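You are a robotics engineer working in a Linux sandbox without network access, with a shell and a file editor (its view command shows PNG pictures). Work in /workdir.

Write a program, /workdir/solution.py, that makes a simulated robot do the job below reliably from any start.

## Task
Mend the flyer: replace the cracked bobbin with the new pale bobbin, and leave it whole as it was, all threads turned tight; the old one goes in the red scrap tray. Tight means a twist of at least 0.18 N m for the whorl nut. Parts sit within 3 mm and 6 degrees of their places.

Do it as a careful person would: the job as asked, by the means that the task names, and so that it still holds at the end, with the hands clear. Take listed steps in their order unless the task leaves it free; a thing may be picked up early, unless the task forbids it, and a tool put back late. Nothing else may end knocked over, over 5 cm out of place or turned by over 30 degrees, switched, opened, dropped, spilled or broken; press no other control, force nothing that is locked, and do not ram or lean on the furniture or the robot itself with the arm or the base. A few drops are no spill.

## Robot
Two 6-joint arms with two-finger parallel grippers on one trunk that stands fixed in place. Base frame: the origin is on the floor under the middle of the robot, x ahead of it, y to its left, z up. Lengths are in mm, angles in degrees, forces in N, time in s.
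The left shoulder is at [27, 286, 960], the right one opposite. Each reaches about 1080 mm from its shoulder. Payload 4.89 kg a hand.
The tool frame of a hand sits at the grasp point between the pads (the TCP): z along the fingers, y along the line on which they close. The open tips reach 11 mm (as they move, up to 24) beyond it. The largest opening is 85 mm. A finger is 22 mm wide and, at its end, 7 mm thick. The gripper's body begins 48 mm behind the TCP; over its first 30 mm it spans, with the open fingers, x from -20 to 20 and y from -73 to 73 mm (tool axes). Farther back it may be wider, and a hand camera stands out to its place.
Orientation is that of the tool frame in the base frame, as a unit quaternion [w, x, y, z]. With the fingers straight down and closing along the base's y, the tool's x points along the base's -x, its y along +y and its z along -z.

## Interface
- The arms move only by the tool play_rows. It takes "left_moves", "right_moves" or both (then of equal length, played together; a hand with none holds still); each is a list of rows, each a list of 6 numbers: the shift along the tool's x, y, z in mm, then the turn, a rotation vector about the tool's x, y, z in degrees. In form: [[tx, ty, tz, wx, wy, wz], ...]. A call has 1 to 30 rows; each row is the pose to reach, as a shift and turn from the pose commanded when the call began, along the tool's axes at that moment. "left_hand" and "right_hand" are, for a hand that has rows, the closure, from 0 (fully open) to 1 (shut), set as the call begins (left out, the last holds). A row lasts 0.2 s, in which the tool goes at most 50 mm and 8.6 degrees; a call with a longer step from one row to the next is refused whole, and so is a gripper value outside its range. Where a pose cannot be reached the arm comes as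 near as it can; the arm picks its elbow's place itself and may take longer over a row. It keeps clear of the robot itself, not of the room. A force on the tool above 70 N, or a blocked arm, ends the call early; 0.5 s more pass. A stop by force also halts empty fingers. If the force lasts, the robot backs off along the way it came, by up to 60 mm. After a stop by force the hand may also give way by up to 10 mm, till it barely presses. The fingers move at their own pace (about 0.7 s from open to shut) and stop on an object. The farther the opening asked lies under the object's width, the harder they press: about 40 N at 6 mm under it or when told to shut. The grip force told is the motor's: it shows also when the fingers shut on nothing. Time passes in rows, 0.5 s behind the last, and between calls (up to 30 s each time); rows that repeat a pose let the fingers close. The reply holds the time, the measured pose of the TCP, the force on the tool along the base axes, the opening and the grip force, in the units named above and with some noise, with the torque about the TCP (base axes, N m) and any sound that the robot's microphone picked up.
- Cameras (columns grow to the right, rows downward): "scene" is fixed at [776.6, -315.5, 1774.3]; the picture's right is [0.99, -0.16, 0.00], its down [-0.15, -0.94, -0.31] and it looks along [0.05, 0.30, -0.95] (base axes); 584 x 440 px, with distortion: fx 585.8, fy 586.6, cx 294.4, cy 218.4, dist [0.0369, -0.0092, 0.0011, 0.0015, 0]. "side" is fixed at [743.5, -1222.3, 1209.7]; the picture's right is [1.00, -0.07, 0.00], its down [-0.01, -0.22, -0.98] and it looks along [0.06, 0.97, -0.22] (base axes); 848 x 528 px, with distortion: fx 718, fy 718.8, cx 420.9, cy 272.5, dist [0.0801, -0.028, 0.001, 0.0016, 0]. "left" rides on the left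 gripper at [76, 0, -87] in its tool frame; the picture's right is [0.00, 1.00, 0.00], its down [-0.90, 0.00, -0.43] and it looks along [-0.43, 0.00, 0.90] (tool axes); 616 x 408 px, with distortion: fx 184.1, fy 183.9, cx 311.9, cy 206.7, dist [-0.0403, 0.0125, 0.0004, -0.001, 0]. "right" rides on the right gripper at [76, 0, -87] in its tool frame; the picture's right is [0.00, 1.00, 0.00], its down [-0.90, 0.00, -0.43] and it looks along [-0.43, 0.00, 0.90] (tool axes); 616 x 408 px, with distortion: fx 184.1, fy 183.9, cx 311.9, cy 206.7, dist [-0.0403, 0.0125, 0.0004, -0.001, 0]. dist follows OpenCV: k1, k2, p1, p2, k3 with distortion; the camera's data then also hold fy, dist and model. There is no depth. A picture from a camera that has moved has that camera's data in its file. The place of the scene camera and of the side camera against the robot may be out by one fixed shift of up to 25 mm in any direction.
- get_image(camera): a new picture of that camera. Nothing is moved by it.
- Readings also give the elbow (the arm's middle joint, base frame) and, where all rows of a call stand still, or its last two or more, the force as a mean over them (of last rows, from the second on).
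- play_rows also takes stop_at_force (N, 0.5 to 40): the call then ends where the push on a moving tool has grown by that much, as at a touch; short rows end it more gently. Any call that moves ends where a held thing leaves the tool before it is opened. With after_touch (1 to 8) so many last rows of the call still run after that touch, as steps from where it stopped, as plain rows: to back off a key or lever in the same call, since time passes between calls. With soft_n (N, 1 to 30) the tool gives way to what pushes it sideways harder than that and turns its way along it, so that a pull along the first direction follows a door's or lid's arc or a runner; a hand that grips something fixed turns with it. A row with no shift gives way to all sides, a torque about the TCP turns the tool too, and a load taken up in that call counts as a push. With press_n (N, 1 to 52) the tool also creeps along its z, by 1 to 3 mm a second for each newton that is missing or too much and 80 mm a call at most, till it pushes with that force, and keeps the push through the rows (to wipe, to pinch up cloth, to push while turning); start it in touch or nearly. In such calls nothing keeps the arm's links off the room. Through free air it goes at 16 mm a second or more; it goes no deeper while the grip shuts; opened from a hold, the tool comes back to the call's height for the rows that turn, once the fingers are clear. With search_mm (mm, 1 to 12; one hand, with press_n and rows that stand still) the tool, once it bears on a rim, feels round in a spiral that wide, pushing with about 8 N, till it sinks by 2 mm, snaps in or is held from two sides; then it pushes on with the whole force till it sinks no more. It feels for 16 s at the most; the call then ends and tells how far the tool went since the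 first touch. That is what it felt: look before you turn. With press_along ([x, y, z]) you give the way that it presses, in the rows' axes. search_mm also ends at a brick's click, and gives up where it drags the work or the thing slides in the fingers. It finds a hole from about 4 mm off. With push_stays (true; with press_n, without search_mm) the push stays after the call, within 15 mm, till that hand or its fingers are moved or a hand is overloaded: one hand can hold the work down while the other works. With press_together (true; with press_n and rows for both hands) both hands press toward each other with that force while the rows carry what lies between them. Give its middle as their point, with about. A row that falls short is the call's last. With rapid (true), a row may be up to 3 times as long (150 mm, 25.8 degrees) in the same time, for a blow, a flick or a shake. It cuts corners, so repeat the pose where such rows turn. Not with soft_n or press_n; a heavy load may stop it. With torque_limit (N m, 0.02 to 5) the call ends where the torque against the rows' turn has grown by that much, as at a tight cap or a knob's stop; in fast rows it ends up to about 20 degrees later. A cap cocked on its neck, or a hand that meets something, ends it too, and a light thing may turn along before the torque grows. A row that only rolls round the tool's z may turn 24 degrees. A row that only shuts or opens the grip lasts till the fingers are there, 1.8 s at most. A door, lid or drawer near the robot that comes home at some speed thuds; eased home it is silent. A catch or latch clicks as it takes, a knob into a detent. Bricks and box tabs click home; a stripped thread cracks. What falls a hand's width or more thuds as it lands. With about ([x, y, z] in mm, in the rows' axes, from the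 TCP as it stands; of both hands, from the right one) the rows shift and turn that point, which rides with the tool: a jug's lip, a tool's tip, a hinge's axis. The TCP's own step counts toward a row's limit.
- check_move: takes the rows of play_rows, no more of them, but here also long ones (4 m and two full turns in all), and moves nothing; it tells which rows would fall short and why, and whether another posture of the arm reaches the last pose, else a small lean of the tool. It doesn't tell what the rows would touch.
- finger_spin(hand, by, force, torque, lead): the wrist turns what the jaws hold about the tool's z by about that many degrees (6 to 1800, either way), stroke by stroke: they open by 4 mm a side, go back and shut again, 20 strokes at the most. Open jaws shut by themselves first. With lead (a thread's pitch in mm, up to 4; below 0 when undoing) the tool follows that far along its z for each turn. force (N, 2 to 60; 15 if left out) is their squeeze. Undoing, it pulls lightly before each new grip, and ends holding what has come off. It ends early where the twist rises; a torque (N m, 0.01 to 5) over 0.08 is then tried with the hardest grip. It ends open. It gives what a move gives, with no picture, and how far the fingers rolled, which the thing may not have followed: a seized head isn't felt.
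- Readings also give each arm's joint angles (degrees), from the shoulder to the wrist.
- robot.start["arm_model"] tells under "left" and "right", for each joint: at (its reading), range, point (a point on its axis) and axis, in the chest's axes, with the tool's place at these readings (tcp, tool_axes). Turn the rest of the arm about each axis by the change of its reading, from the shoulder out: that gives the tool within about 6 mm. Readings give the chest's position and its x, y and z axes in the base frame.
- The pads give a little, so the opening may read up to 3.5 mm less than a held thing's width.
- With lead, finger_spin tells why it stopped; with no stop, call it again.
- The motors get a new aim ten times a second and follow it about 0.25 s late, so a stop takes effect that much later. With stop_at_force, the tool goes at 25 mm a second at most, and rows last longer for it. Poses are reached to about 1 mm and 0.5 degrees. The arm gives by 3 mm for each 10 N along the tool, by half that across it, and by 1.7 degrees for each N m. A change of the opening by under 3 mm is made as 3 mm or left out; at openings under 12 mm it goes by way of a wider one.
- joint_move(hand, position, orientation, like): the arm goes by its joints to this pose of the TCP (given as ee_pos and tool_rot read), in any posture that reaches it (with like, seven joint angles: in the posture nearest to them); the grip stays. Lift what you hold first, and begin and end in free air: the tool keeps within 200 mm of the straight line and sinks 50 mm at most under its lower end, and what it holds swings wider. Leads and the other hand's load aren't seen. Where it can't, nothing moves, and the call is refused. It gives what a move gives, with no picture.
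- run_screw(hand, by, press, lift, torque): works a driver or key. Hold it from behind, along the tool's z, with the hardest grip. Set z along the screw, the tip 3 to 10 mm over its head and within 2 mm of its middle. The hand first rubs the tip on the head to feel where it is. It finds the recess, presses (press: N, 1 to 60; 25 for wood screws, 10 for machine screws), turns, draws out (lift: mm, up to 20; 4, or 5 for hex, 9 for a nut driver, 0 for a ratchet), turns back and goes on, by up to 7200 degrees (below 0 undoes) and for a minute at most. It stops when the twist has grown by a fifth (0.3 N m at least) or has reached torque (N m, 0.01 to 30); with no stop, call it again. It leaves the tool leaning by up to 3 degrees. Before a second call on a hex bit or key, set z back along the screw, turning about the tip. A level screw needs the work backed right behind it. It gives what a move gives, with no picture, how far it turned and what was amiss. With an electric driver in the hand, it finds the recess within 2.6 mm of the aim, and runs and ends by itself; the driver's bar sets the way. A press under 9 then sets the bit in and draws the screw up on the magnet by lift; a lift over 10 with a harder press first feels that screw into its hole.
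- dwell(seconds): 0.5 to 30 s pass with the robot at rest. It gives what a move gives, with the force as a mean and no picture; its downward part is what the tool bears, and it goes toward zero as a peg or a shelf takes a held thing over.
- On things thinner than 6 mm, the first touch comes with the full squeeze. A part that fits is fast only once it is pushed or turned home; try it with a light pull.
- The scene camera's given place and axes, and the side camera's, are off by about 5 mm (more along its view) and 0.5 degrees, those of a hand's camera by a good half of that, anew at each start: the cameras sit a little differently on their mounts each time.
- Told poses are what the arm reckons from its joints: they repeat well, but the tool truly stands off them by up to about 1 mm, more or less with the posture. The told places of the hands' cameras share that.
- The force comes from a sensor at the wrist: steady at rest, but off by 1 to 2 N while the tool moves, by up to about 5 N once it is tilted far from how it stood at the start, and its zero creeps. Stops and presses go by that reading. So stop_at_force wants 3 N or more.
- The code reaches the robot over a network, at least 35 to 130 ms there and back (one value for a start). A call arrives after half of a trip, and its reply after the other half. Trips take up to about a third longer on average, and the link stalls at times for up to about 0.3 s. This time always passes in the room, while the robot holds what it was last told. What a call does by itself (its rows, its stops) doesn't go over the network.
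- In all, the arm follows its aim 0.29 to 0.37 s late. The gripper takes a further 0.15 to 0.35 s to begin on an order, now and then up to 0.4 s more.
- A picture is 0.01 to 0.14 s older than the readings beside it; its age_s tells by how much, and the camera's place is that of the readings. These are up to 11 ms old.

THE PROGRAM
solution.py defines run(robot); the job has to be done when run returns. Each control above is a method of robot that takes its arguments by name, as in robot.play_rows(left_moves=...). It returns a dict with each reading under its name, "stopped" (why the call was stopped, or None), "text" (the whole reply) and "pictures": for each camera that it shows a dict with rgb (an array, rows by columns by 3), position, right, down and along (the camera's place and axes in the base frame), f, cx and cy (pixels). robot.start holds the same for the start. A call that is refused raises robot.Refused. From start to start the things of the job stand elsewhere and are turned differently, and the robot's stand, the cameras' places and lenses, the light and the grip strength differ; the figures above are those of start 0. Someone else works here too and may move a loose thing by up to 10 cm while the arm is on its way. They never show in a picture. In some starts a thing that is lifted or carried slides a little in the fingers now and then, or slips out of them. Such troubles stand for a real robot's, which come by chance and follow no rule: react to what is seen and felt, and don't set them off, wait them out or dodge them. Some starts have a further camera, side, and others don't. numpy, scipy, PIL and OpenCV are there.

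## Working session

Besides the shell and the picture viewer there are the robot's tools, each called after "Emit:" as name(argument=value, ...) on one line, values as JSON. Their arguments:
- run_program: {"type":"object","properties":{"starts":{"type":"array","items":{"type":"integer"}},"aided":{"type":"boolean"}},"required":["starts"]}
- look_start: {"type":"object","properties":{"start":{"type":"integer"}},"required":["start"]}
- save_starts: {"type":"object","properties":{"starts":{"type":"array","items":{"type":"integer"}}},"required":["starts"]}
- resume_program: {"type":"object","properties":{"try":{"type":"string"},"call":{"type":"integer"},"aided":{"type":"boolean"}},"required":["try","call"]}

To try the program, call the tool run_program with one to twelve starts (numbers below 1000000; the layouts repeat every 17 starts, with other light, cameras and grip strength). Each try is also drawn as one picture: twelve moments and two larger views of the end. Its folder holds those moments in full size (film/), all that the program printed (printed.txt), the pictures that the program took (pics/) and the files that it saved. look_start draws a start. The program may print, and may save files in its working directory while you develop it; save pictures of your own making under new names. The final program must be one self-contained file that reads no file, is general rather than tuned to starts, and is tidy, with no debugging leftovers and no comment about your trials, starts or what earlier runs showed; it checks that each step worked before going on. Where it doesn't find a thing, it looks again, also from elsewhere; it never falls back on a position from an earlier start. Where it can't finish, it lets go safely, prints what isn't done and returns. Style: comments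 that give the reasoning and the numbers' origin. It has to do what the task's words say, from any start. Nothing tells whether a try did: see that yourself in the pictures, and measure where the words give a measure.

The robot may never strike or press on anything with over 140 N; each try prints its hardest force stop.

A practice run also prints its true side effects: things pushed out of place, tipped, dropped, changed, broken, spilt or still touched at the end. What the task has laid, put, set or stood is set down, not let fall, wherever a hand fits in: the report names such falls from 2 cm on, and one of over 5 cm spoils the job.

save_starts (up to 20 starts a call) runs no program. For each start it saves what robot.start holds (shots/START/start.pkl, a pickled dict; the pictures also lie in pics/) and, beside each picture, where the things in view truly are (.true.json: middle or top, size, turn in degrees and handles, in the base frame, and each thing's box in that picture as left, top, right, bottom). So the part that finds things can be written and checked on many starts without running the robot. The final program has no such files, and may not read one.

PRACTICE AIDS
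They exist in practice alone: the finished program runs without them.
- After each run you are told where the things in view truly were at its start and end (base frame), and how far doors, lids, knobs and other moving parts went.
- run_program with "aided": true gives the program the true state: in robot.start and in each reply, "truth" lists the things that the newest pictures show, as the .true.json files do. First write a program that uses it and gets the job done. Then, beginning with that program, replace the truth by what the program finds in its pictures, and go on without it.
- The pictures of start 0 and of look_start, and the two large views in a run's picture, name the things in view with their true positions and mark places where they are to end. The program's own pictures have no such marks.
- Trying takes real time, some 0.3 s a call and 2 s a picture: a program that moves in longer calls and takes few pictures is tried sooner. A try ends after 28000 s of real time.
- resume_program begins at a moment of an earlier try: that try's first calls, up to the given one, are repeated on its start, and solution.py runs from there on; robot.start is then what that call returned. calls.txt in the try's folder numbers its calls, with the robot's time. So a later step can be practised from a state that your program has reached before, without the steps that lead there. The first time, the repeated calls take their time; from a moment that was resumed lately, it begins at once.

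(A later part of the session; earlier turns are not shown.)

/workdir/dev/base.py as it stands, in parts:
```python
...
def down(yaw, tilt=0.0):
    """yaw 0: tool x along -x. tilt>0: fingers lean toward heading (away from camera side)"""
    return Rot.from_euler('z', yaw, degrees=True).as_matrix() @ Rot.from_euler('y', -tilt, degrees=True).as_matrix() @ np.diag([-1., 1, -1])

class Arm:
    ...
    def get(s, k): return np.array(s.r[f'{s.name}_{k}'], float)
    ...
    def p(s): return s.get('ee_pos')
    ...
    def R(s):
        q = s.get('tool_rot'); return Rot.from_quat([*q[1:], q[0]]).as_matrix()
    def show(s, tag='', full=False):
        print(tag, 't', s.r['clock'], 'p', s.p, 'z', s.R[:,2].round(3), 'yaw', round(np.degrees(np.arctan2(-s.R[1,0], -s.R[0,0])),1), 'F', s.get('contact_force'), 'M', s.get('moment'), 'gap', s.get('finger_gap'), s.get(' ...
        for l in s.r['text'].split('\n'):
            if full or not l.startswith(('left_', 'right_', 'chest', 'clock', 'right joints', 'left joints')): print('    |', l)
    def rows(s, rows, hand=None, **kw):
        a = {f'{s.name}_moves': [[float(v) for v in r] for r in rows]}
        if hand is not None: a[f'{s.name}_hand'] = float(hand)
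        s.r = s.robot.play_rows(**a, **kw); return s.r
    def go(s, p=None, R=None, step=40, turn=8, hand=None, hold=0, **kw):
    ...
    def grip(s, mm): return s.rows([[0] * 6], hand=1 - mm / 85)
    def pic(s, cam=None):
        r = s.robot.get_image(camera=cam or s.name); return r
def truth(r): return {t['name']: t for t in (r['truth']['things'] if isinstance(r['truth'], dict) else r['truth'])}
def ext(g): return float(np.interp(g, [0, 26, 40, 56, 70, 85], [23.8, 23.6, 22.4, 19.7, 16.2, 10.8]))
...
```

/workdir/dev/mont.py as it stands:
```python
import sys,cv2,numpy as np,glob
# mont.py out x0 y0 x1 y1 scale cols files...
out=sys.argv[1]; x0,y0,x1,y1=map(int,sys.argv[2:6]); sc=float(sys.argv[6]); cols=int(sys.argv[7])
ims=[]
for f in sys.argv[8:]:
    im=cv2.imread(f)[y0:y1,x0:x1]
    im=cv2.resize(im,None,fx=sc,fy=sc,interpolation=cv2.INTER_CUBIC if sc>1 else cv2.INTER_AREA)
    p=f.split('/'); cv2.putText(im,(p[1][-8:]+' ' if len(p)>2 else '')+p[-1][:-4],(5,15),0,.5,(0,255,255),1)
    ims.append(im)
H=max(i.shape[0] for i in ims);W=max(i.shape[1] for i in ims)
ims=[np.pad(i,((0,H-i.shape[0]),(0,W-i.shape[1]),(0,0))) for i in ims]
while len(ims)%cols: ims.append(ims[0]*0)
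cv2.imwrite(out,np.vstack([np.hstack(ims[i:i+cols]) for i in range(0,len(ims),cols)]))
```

```bash
cd /workdir; grep -v '^    |' runs/005_start1/printed.txt | head -52 | cut -c1-175
```

```text
grip t 14.8 p [727.4  -8.8 937.1] z [ 0.002  0.007 -1.   ] yaw -99.8 F [-1.9  0.4  0.8] M [-0.01  0.07  0.01] gap 26.4 40.6 stopped None
turned t 17.9 p [727.   -7.5 938. ] z [-0.004  0.001 -1.   ] yaw 140.4 F [-0.7  3.6  0.6] M [-0.04  0.15 -0.03] gap 26.4 40.8 stopped None
pulled t 19.2 p [726.9  -7.7 938. ] z [-0.003 -0.001 -1.   ] yaw 140.4 F [-0.5  4.  -1.5] M [-0.07  0.11 -0.03] gap 26.4 40.8 stopped None
      T [('whorl nut', [728.0, -8.0, 919.0], -161.0, 0), ('spinning flyer', [724.0, -13.0, 837.0], -41.0, 0)]
grip t 28.0 p [727.8  -8.  937.9] z [-0.001  0.004 -1.   ] yaw -100.2 F [-3.   0.2  0.4] M [-0.02  0.02  0.02] gap 26.4 40.5 stopped None
turned t 31.1 p [727.9  -8.2 938.8] z [-0.004  0.001 -1.   ] yaw 140.2 F [-2.8  0.5  0.3] M [-0.02  0.17 -0.02] gap 26.4 41.1 stopped None
pulled t 32.4 p [727.9  -8.2 938.8] z [-0.004 -0.001 -1.   ] yaw 140.4 F [-2.5  1.6 -2. ] M [-0.15  0.17  0.03] gap 26.4 40.7 stopped None
      T [('whorl nut', [728.0, -8.0, 919.0], 79.0, 0), ('spinning flyer', [724.0, -13.0, 836.0], -41.0, 0)]
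grip t 41.0 p [728.   -8.  939.3] z [-0.005  0.009 -1.   ] yaw -100.1 F [-0.3  0.4  0.5] M [-0.05 -0.06  0.  ] gap 25.1 41.4 stopped None
turned t 44.1 p [728.2  -8.4 940. ] z [-0.008  0.003 -1.   ] yaw 139.8 F [0.5 0.9 0.6] M [-0.25 -0.05 -0.02] gap 25.1 40.9 stopped None
pulled t 45.5 p [728.2  -8.4 940. ] z [-0.008  0.003 -1.   ] yaw 139.8 F [-0.3  0.8 -2.5] M [-0.22 -0.07  0.01] gap 25.1 40.8 stopped None
      T [('whorl nut', [728.0, -8.0, 920.0], -41.0, 0), ('spinning flyer', [724.0, -13.0, 836.0], -41.0, 0)]
grip t 54.4 p [728.   -8.  940.3] z [-0.    -0.006 -1.   ] yaw -100.0 F [-0.5 -0.7  0.1] M [ 0.02 -0.01  0.  ] gap 26.4 40.8 stopped None
turned t 57.5 p [727.9  -8.  941.1] z [ 0. -0. -1.] yaw 140.1 F [-0.3  0.2  0.2] M [-0.02 -0.06 -0.02] gap 26.4 40.5 stopped None
pulled t 58.8 p [728.   -8.  941.1] z [ 0. -0. -1.] yaw 140.1 F [-0.4  0.4 -2.7] M [-0.05 -0.07  0.01] gap 26.4 40.6 stopped None
      T [('whorl nut', [728.0, -8.0, 921.0], -161.0, 0), ('spinning flyer', [724.0, -13.0, 836.0], -41.0, 0)]
grip t 67.6 p [727.9  -7.8 939.9] z [ 0.001 -0.002 -1.   ] yaw -100.3 F [-2.7  0.5  0.3] M [0.   0.05 0.02] gap 26.4 40.7 stopped None
turned t 71.0 p [728.   -8.2 940.5] z [ 0.004  0.001 -1.   ] yaw 139.9 F [-0.2  0.4  0.4] M [-0.02 -0.02 -0.01] gap 26.4 41.1 stopped None
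pulled t 72.3 p [728.   -8.2 940.6] z [ 0.004  0.001 -1.   ] yaw 139.9 F [-0.4  0.2 -2.4] M [-0.02 -0.06  0.01] gap 26.4 40.6 stopped None
      T [('whorl nut', [728.0, -8.0, 921.0], 79.0, 0), ('spinning flyer', [724.0, -13.0, 836.0], -41.0, 0)]
grip t 81.2 p [728.   -7.3 940.8] z [-0.002 -0.007 -1.   ] yaw -100.3 F [-1.1 -0.2  0.4] M [-0.04 -0.03  0.01] gap 25.1 41.4 stopped None
turned t 84.3 p [728.5  -8.4 941.5] z [-0.001 -0.002 -1.   ] yaw 140.1 F [-1.1 -2.5  0.3] M [-0.03 -0.17 -0.02] gap 25.1 41.0 stopped None
pulled t 85.6 p [728.5  -8.4 941.5] z [-0.003 -0.001 -1.   ] yaw 140.2 F [ 0.8 -3.5 -1.9] M [ 0.04 -0.19  0.01] gap 25.1 41.0 stopped None
      T [('whorl nut', [728.0, -8.0, 922.0], -41.0, 0), ('spinning flyer', [724.0, -13.0, 837.0], -41.0, 0)]
grip t 94.6 p [727.8  -7.3 941.5] z [ 0.008 -0.006 -1.   ] yaw -99.7 F [0.  0.1 0.3] M [ 0.   -0.03  0.01] gap 26.4 41.3 stopped None
turned t 97.8 p [728.1  -8.  942.1] z [ 0.004 -0.001 -1.   ] yaw 140.2 F [-0.2  0.6  0. ] M [-0.05 -0.07 -0.01] gap 26.4 40.4 stopped None
pulled t 99.2 p [728.1  -8.  942.1] z [ 0.006 -0.002 -1.   ] yaw 140.4 F [-0.3  0.2 -2.6] M [-0.03 -0.03  0.  ] gap 26.4 40.8 stopped None
      T [('whorl nut', [728.0, -8.0, 923.0], -160.0, 0), ('spinning flyer', [724.0, -13.0, 836.0], -41.0, 0)]
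grip t 108.0 p [728.   -7.8 942.2] z [-0.004 -0.001 -1.   ] yaw -99.8 F [-1.2  0.5 -0.1] M [-0.03 -0.07  0.01] gap 26.4 40.5 stopped None
turned t 111.1 p [728.   -7.7 942.9] z [ 0.001  0.004 -1.   ] yaw 140.1 F [-0.4 -0.2  0. ] M [-0.01 -0.05 -0.02] gap 26.4 40.8 stopped None
pulled t 112.5 p [728.   -7.7 942.9] z [ 0.001  0.004 -1.   ] yaw 140.1 F [-0.1  0.  -2.9] M [-0.01 -0.03  0.02] gap 26.4 40.7 stopped None
      T [('whorl nut', [728.0, -8.0, 923.0], 79.0, 0), ('spinning flyer', [724.0, -13.0, 836.0], -41.0, 0)]
grip t 121.2 p [728.   -7.8 942.7] z [-0.001  0.004 -1.   ] yaw -100.3 F [-2.9  0.2  0.4] M [0.01 0.   0.01] gap 25.1 41.5 stopped None
turned t 124.3 p [728.1  -8.  943.2] z [-0.001 -0.002 -1.   ] yaw 139.9 F [-0.2  0.7  0.1] M [-0.07 -0.06 -0.02] gap 25.1 41.1 stopped None
pulled t 125.6 p [728.1  -8.  943.2] z [-0.001 -0.002 -1.   ] yaw 139.9 F [-0.5  0.4 -2.8] M [-0.04 -0.11  0.02] gap 25.1 41.1 stopped None
      T [('whorl nut', [728.0, -8.0, 924.0], -40.0, 0), ('spinning flyer', [724.0, -13.0, 836.0], -41.0, 0)]
grip t 134.1 p [728.   -7.8 944.6] z [-0.001  0.007 -1.   ] yaw -99.7 F [0.1 0.  0.2] M [-0.01 -0.01  0.01] gap 26.4 41.1 stopped None
turned t 137.2 p [728.   -7.8 944.7] z [-0.001  0.004 -1.   ] yaw 140.1 F [-0.6  0.2  0.3] M [-0.04 -0.06  0.02] gap 26.4 41.4 stopped None
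pulled t 138.5 p [728.   -7.9 945.5] z [-0.001  0.004 -1.   ] yaw 140.0 F [-0.5  0.2 -0.3] M [-0.02 -0.08  0.03] gap 26.4 40.4 stopped None
      T [('whorl nut', [728.0, -8.0, 925.0], -161.0, 1), ('spinning flyer', [724.0, -13.0, 836.0], -41.0, 0)]
pulled2 t 139.9 p [728.2  -7.6 947. ] z [-0.001  0.004 -1.   ] yaw 140.0 F [-0.5  0.5 -0.5] M [-0.07 -0.08  0.01] gap 26.4 40.8 stopped None
off t 141.7 p [728.1  -7.6 972.4] z [-0.001  0.004 -1.   ] yaw 140.0 F [-0.3  0.1 -0.5] M [-0.01 -0.04  0.01] gap 26.4 40.7 stopped None
      T [('whorl nut', [728.0, -8.0, 952.0], -161.0, 1), ('spinning flyer', [724.0, -13.0, 836.0], -41.0, 0)]
      T [('whorl nut', [729.0, -9.0, 952.0], 79.0, 1), ('spinning flyer', [724.0, -13.0, 836.0], -41.0, 0)]
      T [('whorl nut', [560.0, 60.0, 760.0], 79.0, 0), ('spinning flyer', [724.0, -13.0, 836.0], -41.0, 0)]
set t 152.2 p [559.6  60.3 775.6] z [ 0.  0. -1.] yaw 19.8 F [0.3 0.6 0.7] M [-0.05 -0.02  0.02] gap 26.4 40.9 stopped stopped in row 11 (right hand): the force on the tool ch
      T [('whorl nut', [560.0, 60.0, 755.0], 79.0, 0), ('spinning flyer', [724.0, -13.0, 836.0], -41.0, 0)]
      T [('whorl nut', [560.0, 60.0, 755.0], 79.0, 0), ('spinning flyer', [724.0, -13.0, 836.0], -41.0, 0)]
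      T [('whorl nut', [560.0, 60.0, 755.0], 79.0, 0), ('spinning flyer', [724.0, -13.0, 836.0], -41.0, 0)]
      T [('whorl nut', [560.0, 60.0, 755.0], 79.0, 0), ('spinning flyer', [724.0, -13.0, 836.0], -41.0, 0)]
      T [('whorl nut', [560.0, 60.0, 755.0], 79.0, 0), ('spinning flyer', [724.0, -13.0, 836.0], -41.0, 0)]
      T [('grooved whorl', [728.0, -8.0, 902.0], -41.0, 0), ('spinning flyer', [724.0, -13.0, 836.0], -41.0, 0)]
```

```bash
cd /workdir; grep -v '^    |' runs/005_start1/printed.txt | tail -n +53 | head -72| sed "s/, ('spinning flyer', \[724.0, -13.0, 836.0\], -41.0, 0)//" | cut -c1-140 | uniq; ls runs/005_start1/pics/*.png | xargs -n1 basename | tr '\n' ' ' | sed 's/.png//g; s/_right//g'
```

```text
      T [('grooved whorl', [728.0, -8.0, 902.0], -41.0, 0)]
grip grooved whorl t 167.0 p [728.5  -7.7 914.8] z [ 0.001 -0.004 -1.   ] yaw 19.9 F [-0.3  0.2  0.3] M [-0.03 -0.05  0.01] gap 55.5 40.6 st
      T [('grooved whorl', [728.0, -8.0, 902.0], -41.0, 0)]
off t 169.0 p [727.8  -7.8 961.7] z [ 0.001 -0.004 -1.   ] yaw 19.9 F [-0.4  0.5 -0.1] M [-0.05 -0.06  0.  ] gap 55.5 40.3 stopped None
      T [('grooved whorl', [728.0, -8.0, 949.0], -41.0, 0)]
      T [('grooved whorl', [521.0, 150.0, 760.0], -41.0, 0)]
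set t 176.1 p [520.6 150.  772.6] z [ 0.    -0.002 -1.   ] yaw 20.3 F [ 0.1 -0.3  1. ] M [-0.04  0.01  0.02] gap 55.5 39.9 stopped stopped i
      T [('grooved whorl', [521.0, 150.0, 757.0], -41.0, 0)]
      T [('nylon spacer', [728.0, -8.0, 888.0], -41.0, 0)]
grip nylon spacer t 191.8 p [727.5  -8.1 909. ] z [ 0.001 -0.004 -1.   ] yaw 19.9 F [0.1 0.6 0.2] M [-0.09  0.01  0.01] gap 25.7 40.6 stoppe
      T [('nylon spacer', [728.0, -8.0, 888.0], -41.0, 0)]
off t 194.2 p [727.4  -8.1 965.1] z [ 0.001 -0.004 -1.   ] yaw 19.9 F [-0.2  0.5 -0.7] M [-0.05 -0.03  0.  ] gap 25.7 41.4 stopped None
      T [('nylon spacer', [728.0, -8.0, 944.0], -41.0, 0)]
      T [('nylon spacer', [729.0, -8.0, 944.0], -41.0, 1)]
      T [('nylon spacer', [621.0, 128.0, 758.0], -41.0, 0)]
set t 202.2 p [620.7 128.5 773.1] z [ 0.002 -0.002 -1.   ] yaw 19.9 F [-0.1  0.4  0.4] M [-0.05 -0.05  0.01] gap 25.7 40.9 stopped stopped i
      T [('nylon spacer', [622.0, 128.0, 752.0], -41.0, 0)]
      T [('cracked bobbin', [728.0, -8.0, 844.0], -41.0, 0)]
grip cracked bobbin t 217.6 p [728.1  -7.7 892.1] z [-0.004  0.001 -1.   ] yaw 19.7 F [-0.5  0.8  0.5] M [-0.11 -0.09  0.03] gap 55.5 40.3 s
      T [('cracked bobbin', [728.0, -8.0, 844.0], -41.0, 0)]
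off t 221.8 p [ 727.5   -7.5 1027.1] z [-0.004  0.001 -1.   ] yaw 19.7 F [-0.2  0.6 -0.6] M [-0.08 -0.03  0.  ] gap 55.5 40.9 stopped None
      T [('cracked bobbin', [728.0, -8.0, 979.0], -41.0, 0)]
      T [('cracked bobbin', [728.0, -8.0, 980.0], -41.0, 1)]
      T [('cracked bobbin', [890.0, -117.0, 798.0], -41.0, 0)]
set t 230.1 p [ 889.6 -116.7  840. ] z [-0.002 -0.    -1.   ] yaw 19.6 F [-0.2  0.8  0.8] M [-0.07 -0.06  0.01] gap 55.5 40.0 stopped stoppe
      T [('cracked bobbin', [890.0, -117.0, 792.0], -41.0, 0)]
      T [('cracked bobbin', [890.0, -117.0, 792.0], -42.0, 0)]
      T [('spinning flyer', [724.0, -13.0, 836.0], -41.0, 0)]
      T [('pale bobbin', [599.0, 256.0, 788.0], -136.0, 0)]
grip pale bobbin t 252.0 p [620.4 213.9 980.2] z [-0.004  0.001 -1.   ] yaw 20.0 F [-0.3  0.3  0.1] M [-0.04 -0.05  0.01] gap 0.0 31.9 stopp
      T [('pale bobbin', [599.0, 256.0, 788.0], -136.0, 0)]
over t 257.0 p [ 727.9   -8.2 1015.2] z [ 0.004  0.001 -1.   ] yaw 20.4 F [-0.4  0.2 -0.1] M [ 0.   -0.07  0.02] gap 0.0 32.4 stopped None
      T [('pale bobbin', [599.0, 256.0, 788.0], -136.0, 0)]
in t 265.9 p [728.3  -7.9 948.7] z [ 0.004  0.001 -1.   ] yaw 19.9 F [-0.3  0.8  1.2] M [-0.11 -0.08  0.02] gap 0.0 31.2 stopped stopped in 
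      T [('pale bobbin', [599.0, 256.0, 788.0], -136.0, 0)]
      T [('nylon spacer', [622.0, 128.0, 752.0], -41.0, 0)]
grip nylon spacer t 278.1 p [622.  128.1 773.1] z [ 0.003 -0.006 -1.   ] yaw 20.2 F [-0.4  0.6  0.4] M [-0.08 -0.09  0.02] gap 25.7 41.2 sto
      T [('nylon spacer', [622.0, 127.0, 752.0], -42.0, 0)]
      T [('nylon spacer', [622.0, 127.0, 944.0], -42.0, 1)]
over t 283.6 p [729.   -7.5 952.6] z [ 0.003 -0.006 -1.   ] yaw 20.3 F [-0.7  0.6  0.3] M [-0.07 -0.12  0.01] gap 25.7 40.2 stopped None
      T [('nylon spacer', [729.0, -8.0, 932.0], -42.0, 0)]
in t 289.4 p [728.   -7.8 905.8] z [-0.003  0.004 -1.   ] yaw 19.8 F [-0.1  0.3  0.7] M [-0.05 -0.05  0.03] gap 25.7 41.0 stopped None
      T [('nylon spacer', [727.0, -8.0, 885.0], -42.0, 1)]
      T [('nylon spacer', [728.0, -7.0, 808.0], -56.0, 0)]
      T [('grooved whorl', [521.0, 150.0, 757.0], -41.0, 0)]
000_left 000 000_scene 000_side 005 009 016 027 038 049 060 071 082 093 104 115 118 120 124 126 128 130 133 135 136_side 138 141 144 147 149 150_side 152 155 158 160 162 164 166 167_side 169 173 176 178 180 181_side 183 187 189 191 193 195 198 199_side 201 204 207 209 212 213_side 215 218 220 222 224 227 229 230_side 232 235 238 241 245 248 250 252 256 257_side 261 262_side 264 266 268 271 274 277 279 283 284_side 286 287_side 289 291 294 297 300 302 304 308 309_side 312 313_side 315 317 319 322 325 327 329 334 335_side 337 338_side 
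```

View /workdir/runs/005_start1/film.png

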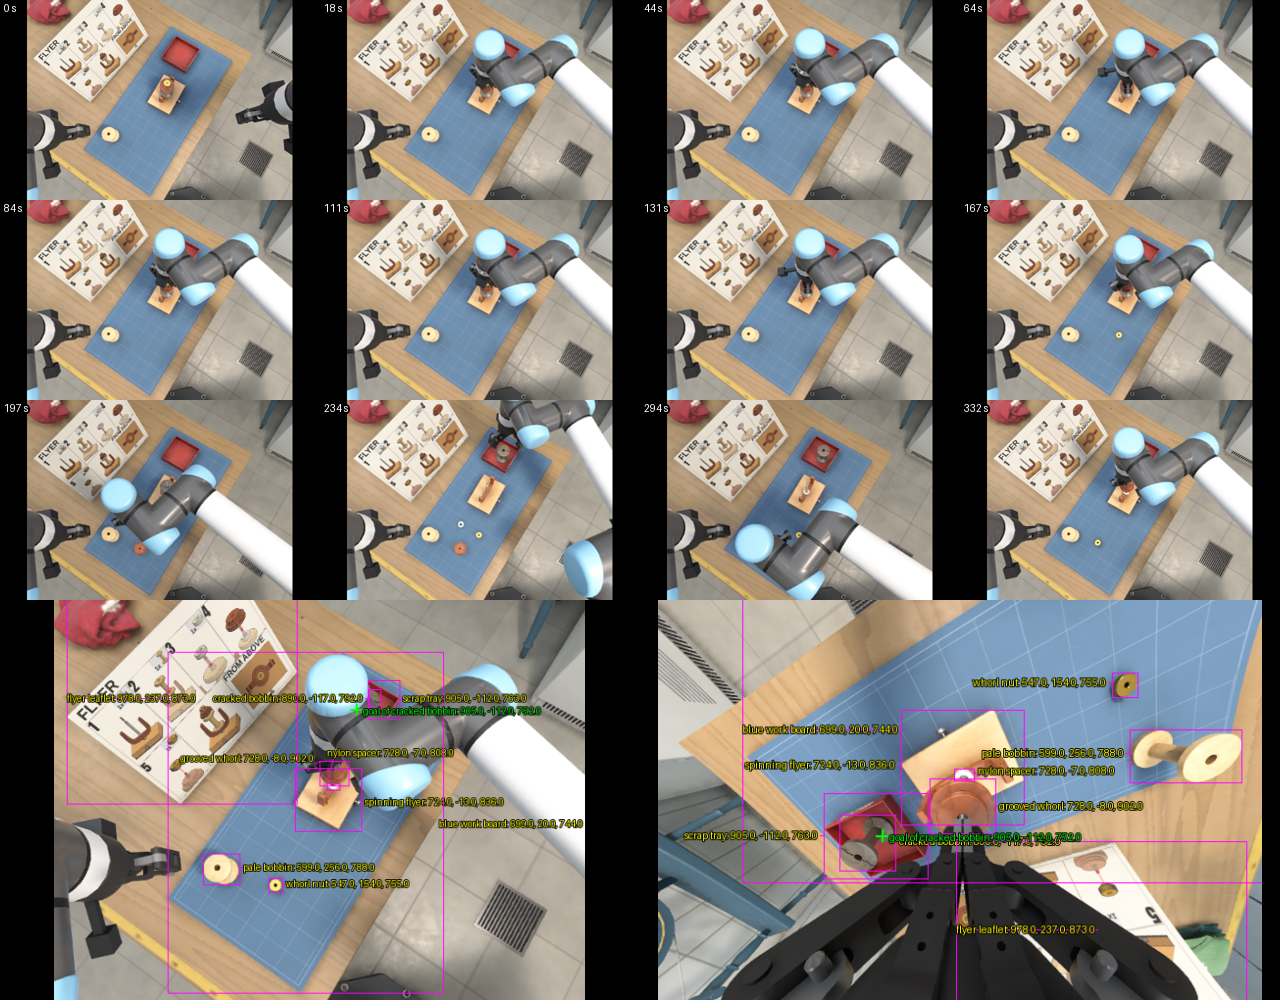

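```bash
cd /workdir; grep '^    |' runs/005_start1/printed.txt | grep -v 'force on the tool changed' | cut -c1-250; P=runs/005_start1/pics; python3 dev/mont.py /tmp/m0.png 242 150 382 280 2.8 4 $P/{120,130,133,141,149,162,173,180,193,204,212,227,235,238,283,308}_right.png;  python3 - <<'EOF'
import cv2,json,numpy as np
P='/workdir/runs/005_start1/pics/'
c=json.load(open(P+'213_side.json'))
def pr(p):
    d=np.array(p)-c['position']; z=d@c['along']; return c['cx']+c['f']*(d@c['right'])/z, c['cy']+c['f']*(d@c['down'])/z, z/c['f']
print(pr([728,-8,900]),c['along'])
u,v,s=pr([728,-8,900])
ims=[cv2.resize(cv2.getRectSubPix(cv2.imread(P+f'{n}_side.png'),(70,130),(u,v)),None,fx=6,fy=6,interpolation=cv2.INTER_CUBIC) for n in ('000','136','181','230')]
cv2.imwrite('/tmp/m1.png',np.hstack(ims))
EOF
```

```text
(np.float64(448.92942565725554), np.float64(314.13667793217024), np.float64(1.1610080919220056)) [0.9676, -0.1655, -0.1905]
```

View /tmp/m0.png

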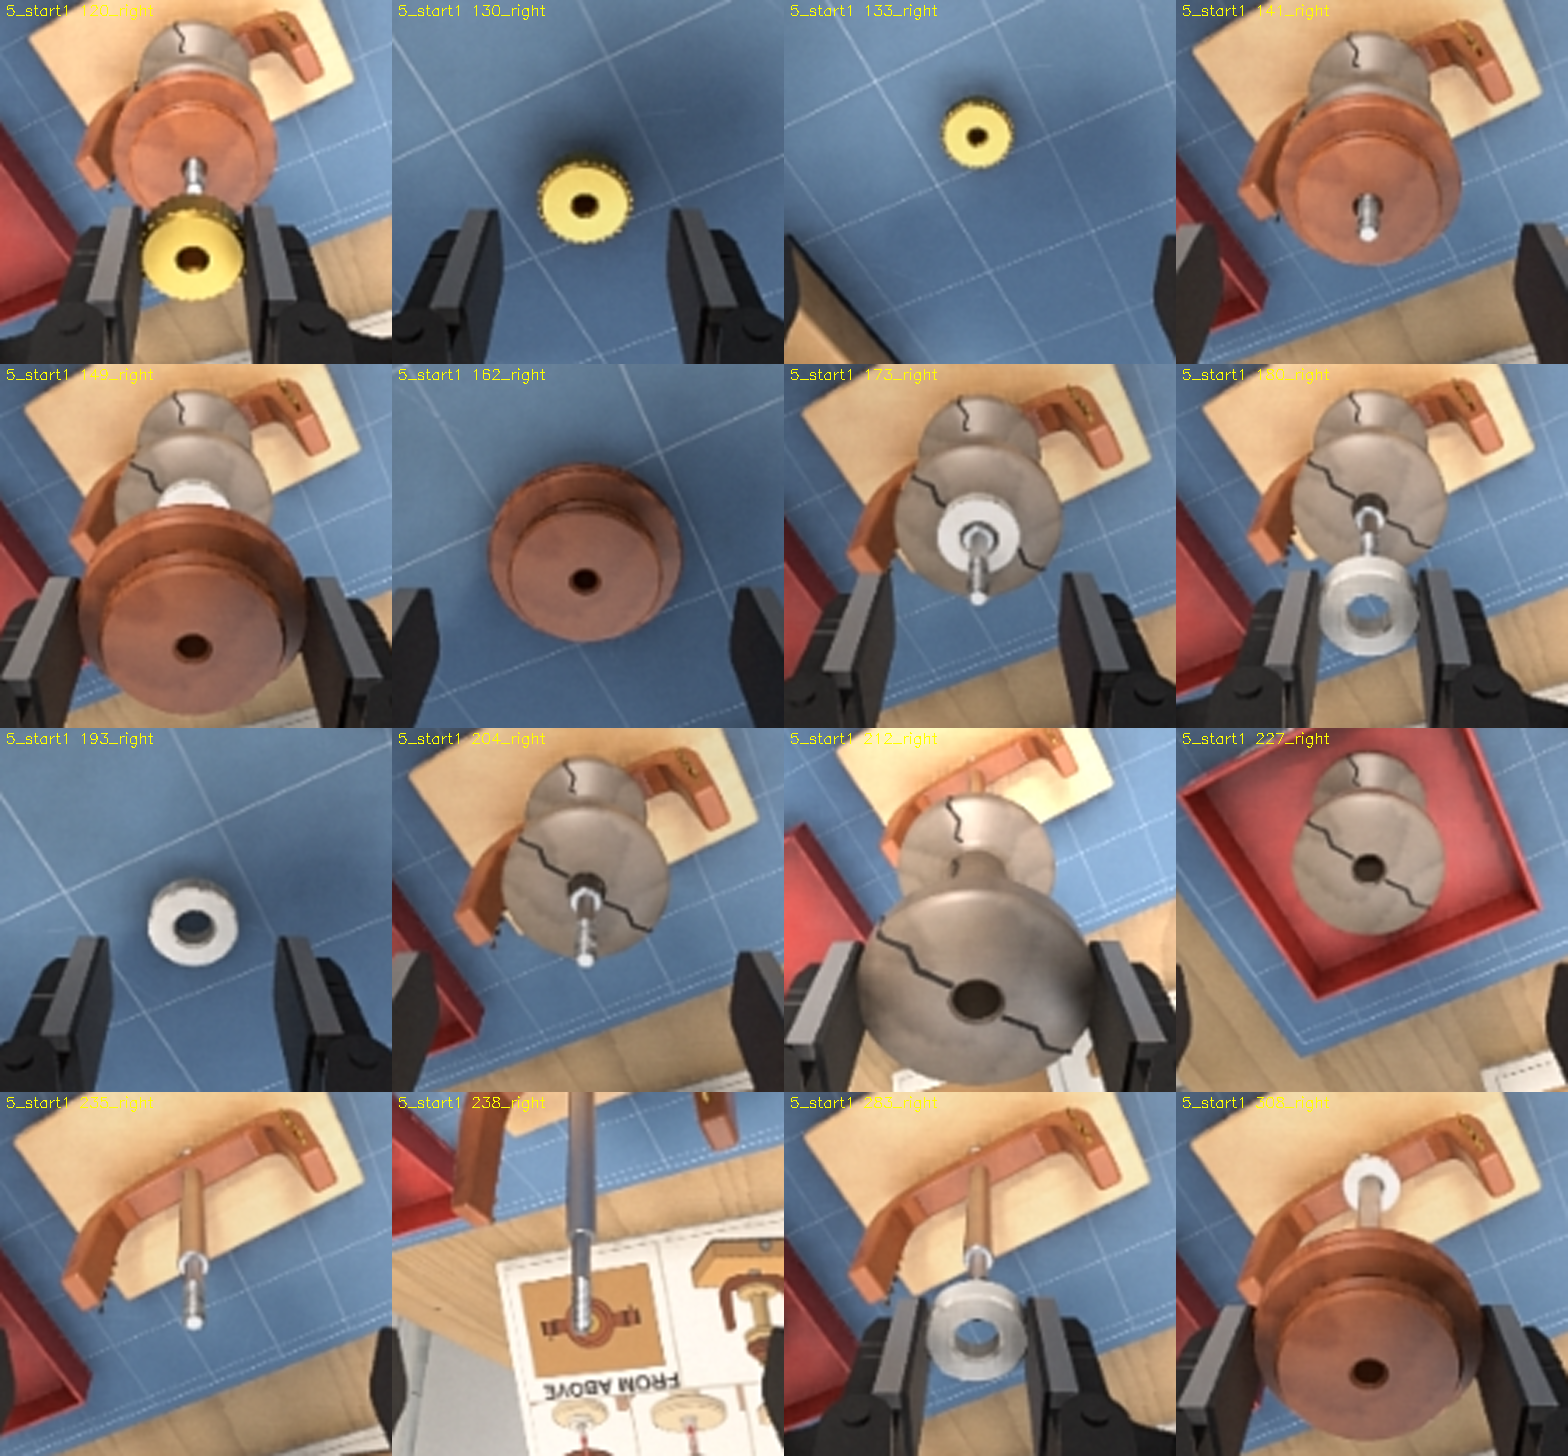

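View /tmp/m1.png

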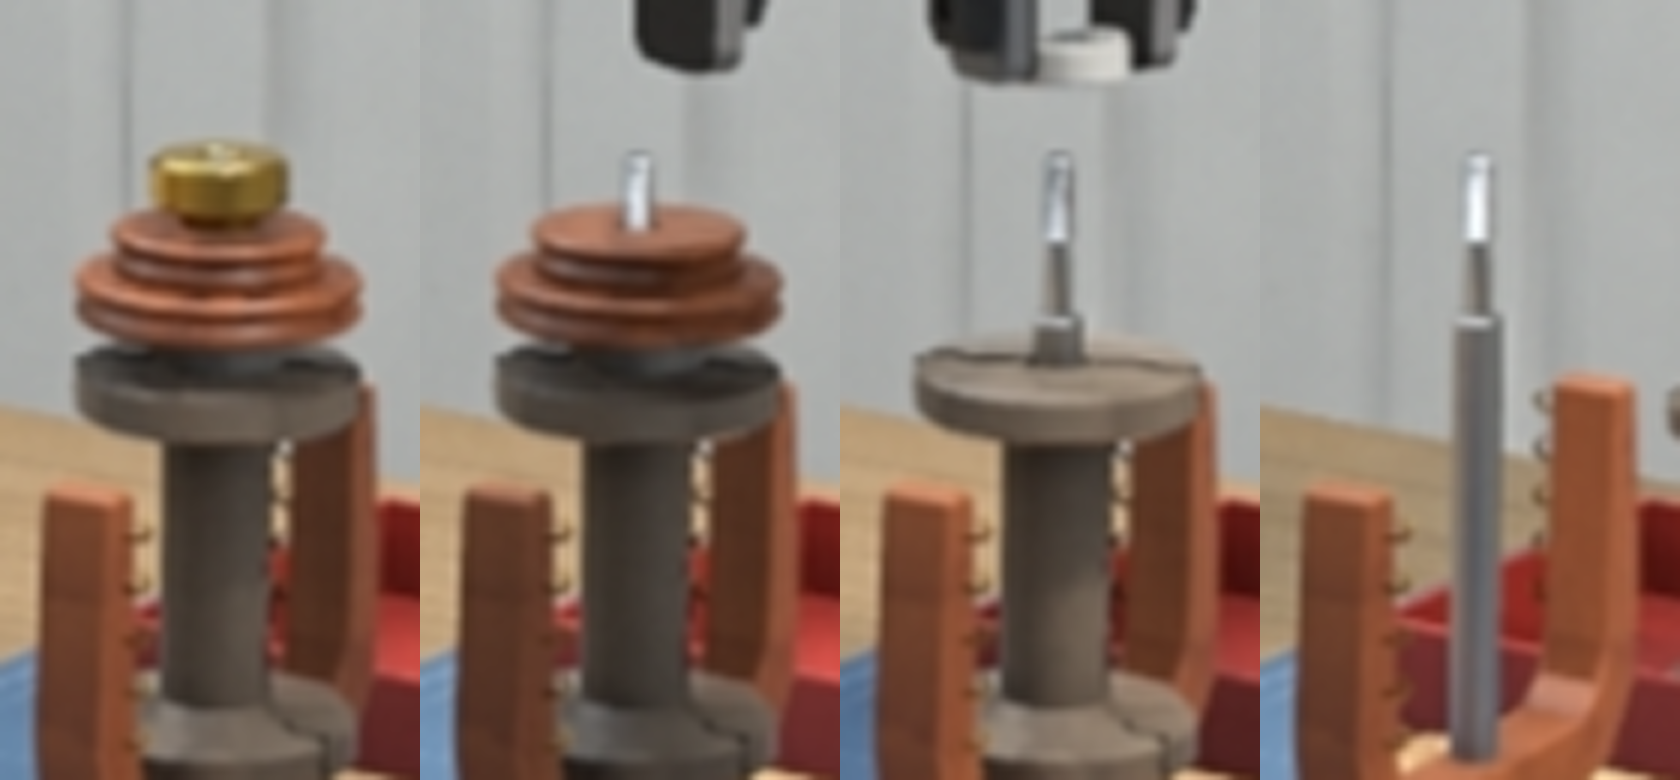

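```bash
cd /workdir; grep -n -E ' 14[0-4]\.' runs/005_start1/calls.txt; cat > dev/e5.py <<'EOF'
def run(robot):
    a = Arm(robot, 'right')
    def tr(*names):
        T = truth(a.pic())
        print('      T', [(T[n]['centre'], T[n]['yaw'], T[n]['tilt']) for n in names + ('spinning flyer',) if n in T])
    c = np.array([728.0, -7.9])
    for k, (far, hold) in enumerate((([-100,50,0],0), ([-100,50,0],2), ([0,0,60],0), ([0,0,60],2), ([30,-80,20],2))):
        t = np.r_[c, 960]
        a.go(t + far, down(100)); a.go(t, down(100), hold=hold)
        out = [(a.p - t).round(1)]
        a.rows([[0]*6]*2); out.append((a.p - t).round(1))
        for i in range(4):
            a.go(t, down(100), hold=hold); out.append((a.p - t).round(1))
        print(hold, *out, a.R[:2,2].round(3))
    t = np.r_[c, 955]
    a.go(t, down(140)); a.go(t, down(140)); a.show('over')
    a.go(np.r_[c, 940], down(140), step=1, stop_at_force=3); a.show('in'); tr('whorl nut')
    for i in range(12):
        if i == 0: a.rows([[0,0,0,0,0,(k+1)*12] for k in range(20)], press_n=3, torque_limit=0.12)
        else: a.rows([[0,0,(k+1)*12/360,0,0,(k+1)*12] for k in range(20)], torque_limit=0.12)
        a.show('turned'); 
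        if i < 2: tr('whorl nut')
        if a.r['stopped']: break
        if i == 0:
            a.rows([[0,0,-2.5,0,0,0]]*3); a.show('pulled'); a.rows([[0,0,1.5,0,0,0]])
        z = a.p[2]
        a.grip(36)
        a.rows([[0,0,0,0,0,-(k+1)*20] for k in range(12)])
        a.go(np.r_[c, z], down(140)); a.grip(0)
    tr('whorl nut')
    for i in range(6):
        a.rows([[0,0,0,0,0,1.5],[0,0,0,0,0,3]]); a.show('cw')
        if a.get('moment')[2] > .3: break
    a.grip(40); a.go(np.r_[c, 980]); tr('whorl nut')
EOF
cat dev/base.py dev/e5.py > solution.py
```

```text
96:96 141.7 s play_rows
97:97 141.7 s get_image
```

Emit:
resume_program(try="005_start1", call=96, aided=true)

```text
start 1: the program ran to its end; ended at 298 s after 91 calls; force stops 0; side effects: none; picture: runs/006_start1/film.png
truly, at the start (base frame, mm): spinning flyer middle [724.0, -13.0, 836.0], turned -41.0 degrees; pale bobbin middle [599.0, 256.0, 788.0], turned -136.0 degrees; nylon spacer middle [728.0, -8.0, 888.0], turned -41.0 degrees; grooved whorl middle [728.0, -8.0, 902.0], turned -41.0 degrees; whorl nut middle [728.0, -8.0, 918.0], turned -41.0 degrees; cracked bobbin middle [728.0, -8.0, 844.0], turned -41.0 degrees; red scrap tray top [905.0, -112.0, 752.0], turned -134.0 degrees
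truly, at the end (base frame, mm): spinning flyer middle [724.0, -13.0, 836.0], turned -41.0 degrees; pale bobbin middle [599.0, 256.0, 788.0], turned -136.0 degrees; nylon spacer middle [728.0, -8.0, 888.0], turned -41.0 degrees; grooved whorl middle [729.0, -8.0, 902.0], turned -41.0 degrees; whorl nut middle [728.0, -8.0, 918.0], turned -168.0 degrees; cracked bobbin middle [728.0, -8.0, 844.0], turned -41.0 degrees; red scrap tray top [905.0, -112.0, 752.0], turned -134.0 degrees; blue work board middle [699.0, 20.0, 744.0], turned -44.0 degrees; scrap tray middle [905.0, -112.0, 763.0], turned -44.0 degrees; flyer leaflet middle [978.0, 237.0, 873.0], turned -50.0 degrees
 much as was asked; the commanded pose now lies on the row's line, as far along as the tool got
      T [([728.0, -8.0, 924.0], -160.0, 0), ([724.0, -13.0, 836.0], -41.0, 0)]
turned t 195.4 p [727.8  -7.8 944. ] z [ 0.  0. -1.] yaw -99.7 F [0.1 0.7 0.8] M [-0.06 -0.09  0.04] gap 26.4 40.9 stopped None
      T [([728.0, -8.0, 923.0], -40.0, 0), ([724.0, -13.0, 836.0], -41.0, 0)]
pulled t 196.8 p [727.8  -7.8 944. ] z [-0.    -0.003 -1.   ] yaw -99.7 F [-0.5  0.6 -5.2] M [-0.06 -0.09  0.  ] gap 26.4 41.1 stopped None
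turned t 209.9 p [727.8  -8.  943.9] z [ 0.     0.003 -1.   ] yaw -100.0 F [-0.5  0.3 -0.2] M [-0.06 -0.07  0.02] gap 25.1 40.7 stopped None
      T [([728.0, -8.0, 923.0], 80.0, 0), ([724.0, -13.0, 836.0], -41.0, 0)]
turned t 221.4 p [728.   -7.9 943.6] z [ 0.  0. -1.] yaw -100.2 F [ 0.3  1.4 -0.1] M [-0.12 -0.04  0.04] gap 26.4 40.5 stopped None
turned t 233.0 p [727.9  -7.8 943.3] z [-0.003  0.    -1.   ] yaw -100.2 F [0.  0.5 0.1] M [-0.08 -0.03  0.06] gap 26.4 41.3 stopped None
turned t 244.4 p [727.9  -7.5 942.5] z [-0.003  0.    -1.   ] yaw -100.3 F [0.7 3.  0. ] M [0.02 0.17 0.03] gap 25.1 40.8 stopped None
turned t 256.2 p [727.8  -7.6 941.7] z [-0.    -0.003 -1.   ] yaw -100.1 F [-0.2  0.5 -0.2] M [-0.07 -0.08  0.03] gap 26.4 40.6 stopped None
turned t 267.6 p [727.8  -8.3 940.6] z [-0.003  0.    -1.   ] yaw -100.0 F [-0.7  0.8  0.1] M [-0.11 -0.06  0.05] gap 26.4 40.6 stopped None
turned t 279.6 p [728.4  -7.1 940. ] z [-0.001  0.002 -1.   ] yaw -99.8 F [-2.5  3.7  0.2] M [-0.15 -0.08  0.04] gap 25.1 40.7 stopped None
turned t 291.5 p [728.1  -7.7 939.5] z [ 0.002  0.001 -1.   ] yaw -99.0 F [-0.5  0.8  0.5] M [-0.08 -0.04 -0.13] gap 26.4 40.7 stopped stopped in row 20 (right hand): the torque grew by the amount asked; the commanded pose is now the measured one
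    | stopped in row 20 (right hand): the torque grew by the amount asked; the commanded pose is now the measured one
      T [([728.0, -8.0, 918.0], -160.0, 0), ([724.0, -13.0, 836.0], -41.0, 0)]
cw t 292.7 p [728.1  -7.7 939.5] z [ 0.003 -0.    -1.   ] yaw -101.2 F [-0.6  0.8  0.3] M [-0.13 -0.1   0.19] gap 26.4 40.7 stopped None
cw t 293.8 p [728.1  -7.7 939.5] z [ 0.003 -0.    -1.   ] yaw -103.9 F [-0.8  0.4  0.3] M [-0.08 -0.15  0.27] gap 26.4 41.1 stopped None
cw t 294.9 p [728.1  -7.7 939.5] z [ 0.003 -0.    -1.   ] yaw -107.1 F [-0.3  0.6  0.2] M [-0.1  -0.06  0.32] gap 26.4 40.6 stopped None
      T [([728.0, -8.0, 918.0], -168.0, 0), ([724.0, -13.0, 836.0], -41.0, 0)]
```

```bash
cd /workdir; ls runs; head -c 2000 runs/006*/printed.txt
```

```text
002_start0
003_start0
004_start1
005_start1
006_start1
0 [ 0.1 -0.4  0.2] [ 0.8 -0.5  0.2] [ 0.1 -0.1  0. ] [ 0.2 -0.2  0.2] [-0.8  0.  -0.1] [ 0.1 -0.2 -0.1] [ 0.006 -0.005]
2 [0.3 0.5 0.2] [0.2 0.5 0.2] [ 0.3 -0.5 -0.2] [-0.8 -0.4 -0.2] [0.4 0.5 0.1] [ 0.2 -0.2  0. ] [-0.     0.006]
0 [-0.2  0.3  0.8] [0.  0.1 0.5] [0.  0.1 0.5] [ 0.1  0.2 -0.6] [0.1 0.  0.2] [0.2 0.1 0. ] [ 0.002 -0.001]
2 [ 0.  -0.2  0.3] [-0.1 -0.2  0.3] [-0.1 -0.2  0.1] [ 0.  -0.2 -0.1] [-0.1 -0.1 -0.1] [ 0.1  1.  -0.3] [ 0.002 -0.001]
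2 [-0.1  0.2  0. ] [0.  0.1 0. ] [ 0.1  0.1 -0.2] [-0.1  0.1 -0.2] [ 0.   0.1 -0.3] [0.2 0.  0.5] [0.003 0.   ]
over t 187.6 p [728.2  -7.4 954.8] z [ 0. -0. -1.] yaw 140.0 F [-0.2  0.4 -0.2] M [-0.05 -0.04  0.01] gap 26.4 40.8 stopped None
in t 190.6 p [727.9  -8.1 944.6] z [ 0. -0. -1.] yaw 139.9 F [-0.1  0.7  0.3] M [-0.09 -0.04  0.01] gap 26.4 40.8 stopped stopped in row 12 (right hand): the force on the tool changed by as much as was asked; the commanded pose now lies on the row's line, as far along as the tool got
    | stopped in row 12 (right hand): the force on the tool changed by as much as was asked; the commanded pose now lies on the row's line, as far along as the tool got
      T [([728.0, -8.0, 924.0], -160.0, 0), ([724.0, -13.0, 836.0], -41.0, 0)]
turned t 195.4 p [727.8  -7.8 944. ] z [ 0.  0. -1.] yaw -99.7 F [0.1 0.7 0.8] M [-0.06 -0.09  0.04] gap 26.4 40.9 stopped None
      T [([728.0, -8.0, 923.0], -40.0, 0), ([724.0, -13.0, 836.0], -41.0, 0)]
pulled t 196.8 p [727.8  -7.8 944. ] z [-0.    -0.003 -1.   ] yaw -99.7 F [-0.5  0.6 -5.2] M [-0.06 -0.09  0.  ] gap 26.4 41.1 stopped None
turned t 209.9 p [727.8  -8.  943.9] z [ 0.     0.003 -1.   ] yaw -100.0 F [-0.5  0.3 -0.2] M [-0.06 -0.07  0.02] gap 25.1 40.7 stopped None
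      T [([728.0, -8.0, 923.0], 80.0, 0), ([724.0, -13.0, 836.0], -41.0, 0)]
turned t 221.4 p [728.   -7.9 943.6] z [ 0.  0. -1.] yaw -100.2 F [ 0.3  1.4 -0.1] M [-0.12 -0.04  0.04] gap 26.4 40.5 stopped None
turned t 233.0 p [727.9  -7.8 943.3] z [-0.003  0.    -1.   ] yaw -100.
```

```bash
cd /workdir; cat > dev/e6.py <<'EOF'
class Lost(Exception): pass
def slack(base, p, yaw, tilt):
    z = down(yaw, tilt)[:, 2]
    w = np.array(p) - 242 * z - base
    rho = np.hypot(w[0], w[1]); s = np.sign(base[1])
    out = np.sqrt(max(rho**2 - 134**2, 1))
    h = np.arctan2(w[1], w[0]) + s * np.arctan2(134, out)
    lean = np.arctan2(z[0]*np.cos(h) + z[1]*np.sin(h), -z[2])
    return 817 - np.hypot(out - 100*np.cos(lean), w[2] - 100*np.sin(lean))
def run(robot):
    T = truth(robot.start)
    arms = {n: Arm(robot, n) for n in ('left', 'right')}
    for n, a in arms.items(): a.base = np.array(robot.start['arm_model'][n]['point'][0]) + robot.start['chest position']
    def head(a, xy): return np.degrees(np.arctan2(xy[1]-a.base[1], xy[0]-a.base[0]))
    log = []
    def pic(tag, cam=None):
        r = a.pic(cam); t = truth(r); T.update(t)
        p = r['pictures'][cam or a.name]
        log.append(dict(tag=tag, cam=cam or a.name, pic=p, truth=dict(T), p=a.p, R=a.R, gap=float(a.get('finger_gap'))))
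    def rest(a):
        s = np.sign(a.base[1])
        a.r = robot.dwell(seconds=0.5)
        a.go(np.r_[a.p[:2], max(a.p[2], 1000)]); a.go([420, s*470, 1180], down(0)); a.show('rest')
    def st(tag, name, take=True):
        if take: pic(tag + ':' + name)
        else: T.update(truth(a.r))
        t = T[name]
        print(f"{tag:8s} {name:15s} t {a.r['clock']} rel", (a.R.T @ (t['centre'] - a.p)).round(1), 'tilt', t['tilt'], 'at', t['centre'], 'gap', a.get('finger_gap'), a.get('grip_force'), 'F', a.get('contact_force'), (a.r['stopped'] or '')[:100])
        for l in a.r['text'].split('\n'):
            if not l.startswith(('left_', 'right_', 'chest', 'clock', 'right joints', 'left joints', 'stopped in row')): print('    |', l)
    def held(tag, name, take=True):
        st(tag, name, take)
        if a.get('finger_gap') < 20 or 'le' + 'ft the' in (a.r['stopped'] or ''): raise Lost(name)
    def at(xy, z, R, **kw): a.go([xy[0], xy[1], z], R, **{'step': 48, **kw})
    def lean(a, *ps):
        for t in range(0, 50, 5):
            if all(slack(a.base, p, head(a, p), t) > 15 for p in ps): return t
        return 99
    try:
        for a in arms.values(): rest(a)
        pic('survey', 'scene')
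        c = np.array(T['whorl nut']['centre'])[:2]
        a = max(arms.values(), key=lambda a: slack(a.base, np.r_[c, 950], 0, 0)); main = a
        a.r = robot.dwell(seconds=0.5)
        H = head(a, c)
        at(c - 60*np.array([np.cos(np.radians(H)), np.sin(np.radians(H))]), 1040, down(H)); pic('overview'); a.show('overview')
        for y in (H+135, H+45, H-45, H-135):
            at(c, 950, down(y), hold=1); pic('calib')
        z = 937.5
        name = 'whorl nut'
        j = a.get('joint angles')[6] * np.sign(a.base[1]); Y = H - 135 - j - 165
        print('j', j, 'Y', Y, a.r['text'].split("joints allow")[1][:60])
        at(c, 950, down(Y), hand=1-38/85)
        for i in range(14):
            at(c, z, down(Y), step=8)
            a.grip(0)
            a.rows([[0,0,-(k+1)*23.5/360,0,0,-(k+1)*23.5] for k in range(14)] + [[0,0,-2.4,0,0,-329]]*2)
            z += 329/360
            st('stroke', name, False)
            if a.get('contact_force')[2] > -1.5:
                a.rows([[0,0,-1.5,0,0,0]]*2); st('pull', name, False)
                if a.get('contact_force')[2] > -2: break
            a.grip(36)
            a.rows([[0,0,(k+1)*.1,0,0,(k+1)*23.5] for k in range(14)])
        a.go(a.p + [0,0,22], step=8); held('off', name)
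        pale = np.array(T['pale bobbin']['centre'][:2]); tray = np.array(T['red scrap tray']['top'][:2])
        by = np.radians(T['red scrap tray']['yaw'] + 90); u = np.array([np.cos(by), np.sin(by)]); v = np.array([-u[1], u[0]])
        if u[1] > 0: u, v = -u, -v
        bc = tray - 245*u - 45*v
        cand = [bc + i*u + j*v for i in range(-290, 291, 10) for j in range(-110, 80, 10)]
        spots = {}
        for n in ('whorl nut', 'grooved whorl', 'nylon spacer'):
            ok = [q for q in cand if np.linalg.norm(q-c) > 170 and np.linalg.norm(q-pale) > 125 and np.linalg.norm(q-tray) > 150 and all(np.linalg.norm(q-s) > 75 for s in spots.values()) and 330 < np.linalg.norm(q-a.base[:2]) < 870]
            spots[n] = min(ok, key=lambda q: np.linalg.norm(q-a.base[:2]))
        print(spots)
        def park(name, xy, tip, floor=748, tilt=0):
            R = down(head(a, xy), tilt)
            if name == 'whorl nut': at(c, a.p[2], down(H+60), turn=8.5); held('turned', name, False)
            at(xy, a.p[2], R); held('carried', name, False)
            g = a.get('finger_gap')
            at(xy, floor + tip + ext(g) + 6, R); held('low', name)
            a.go(a.p - [0,0,16], step=2, stop_at_force=3); st('set', name, False)
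            a.grip(g + 16)
            at(xy, 980, R)
        park('whorl nut', spots['whorl nut'], 3)
        def tcp(xy, z, R, w): return np.r_[xy, z] - R[:,2] * (ext(w) - 7)
        for name, w, foot, tip in (('grooved whorl', 56, 893, 1.5), ('nylon spacer', 26, 884, 1.5), ('cracked bobbin', 56, 804, 68)):
            tilt = lean(a, np.r_[c, 1030], np.r_[tray, 1030]) if 'bobbin' in name else 0
            R = down(H, tilt)
            at(c, 980, down(H), hand=0)
            at(c, 950, down(H), hold=1); st('hover', name)
            c = np.array(T[name]['centre'][:2])
            a.go(tcp(c, 935, R, w), R, hand=1-(w+16)/85, hold=3)
            a.go(tcp(c, foot + tip + 7, R, w), R, step=15)
            a.grip(0); held('grip', name)
            a.go(a.p + [0,0,940-foot], step=12); held('off', name)
            if name in spots: park(name, spots[name], tip)
            else: park(name, tray, tip, 752, tilt); st('tray', name)
        spots['pale bobbin'] = pale
        for name, w, foot, tip in (('pale bobbin', 56, 804, 68), ('nylon spacer', 26, 884, 1.5), ('grooved whorl', 56, 893, 1.5), ('whorl nut', 26, 911, 3)):
            tilt = 0; b = main
            if 'bobbin' in name:
                b = min(arms.values(), key=lambda b: lean(b, np.r_[c, 1030], np.r_[pale, 1030]) + 12*(b is not a)); tilt = lean(b, np.r_[c, 1030], np.r_[pale, 1030])
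                print('pale by', b.name, tilt)
            if b is not a: rest(a); a = b; a.r = robot.dwell(seconds=0.5)
            xy = spots[name]
            at(xy, 980, down(head(a, xy), tilt), hand=0); st('high', name)
            for k in range(3):
                xy = np.array(T[name]['centre'][:2]); R = down(head(a, xy), tilt)
                a.go(tcp(xy, 748 + tip + 45, R, w), R, step=48, hold=1); st('hover', name)
                if np.linalg.norm(xy - T[name]['centre'][:2]) < 3: break
                print('MOVED', name, xy, T[name]['centre']); at(xy, 980, R); at(T[name]['centre'], 980, R)
            a.grip(w+16)
            a.go(tcp(xy, 748 + tip + 7, R, w), R, step=12)
            a.grip(0); held('grip', name)
            a.go(tcp(xy, 940 + tip + 7, R, w), R, step=48); held('up', name, False)
            R = down(head(a, c), tilt)
            a.go(tcp(c, 935 + tip + 7, R, w), R, step=48); a.go(tcp(c, 930 + tip + 7, R, w), R); held('over', name)
            a.go(tcp(c, foot + tip + 7 - 3, R, w), R, step=4.5, stop_at_force=4); held('in', name)
            a.grip(w + 16)
            a.go(tcp(c, 945, R, w), R); st('placed', name)
            at(c, 980, R)
    except Lost as e:
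        name = e.args[0]
        print('LOST', name, a.r['text'])
        a.r = robot.dwell(seconds=2); st('lost', name); pic('lost', 'scene'); a.r = robot.dwell(seconds=5); st('lost', name)
    finally:
        pickle.dump(log, open('log.pkl', 'wb'))
EOF
cat dev/base.py dev/e6.py > solution.py
```

```text
(no output)
```

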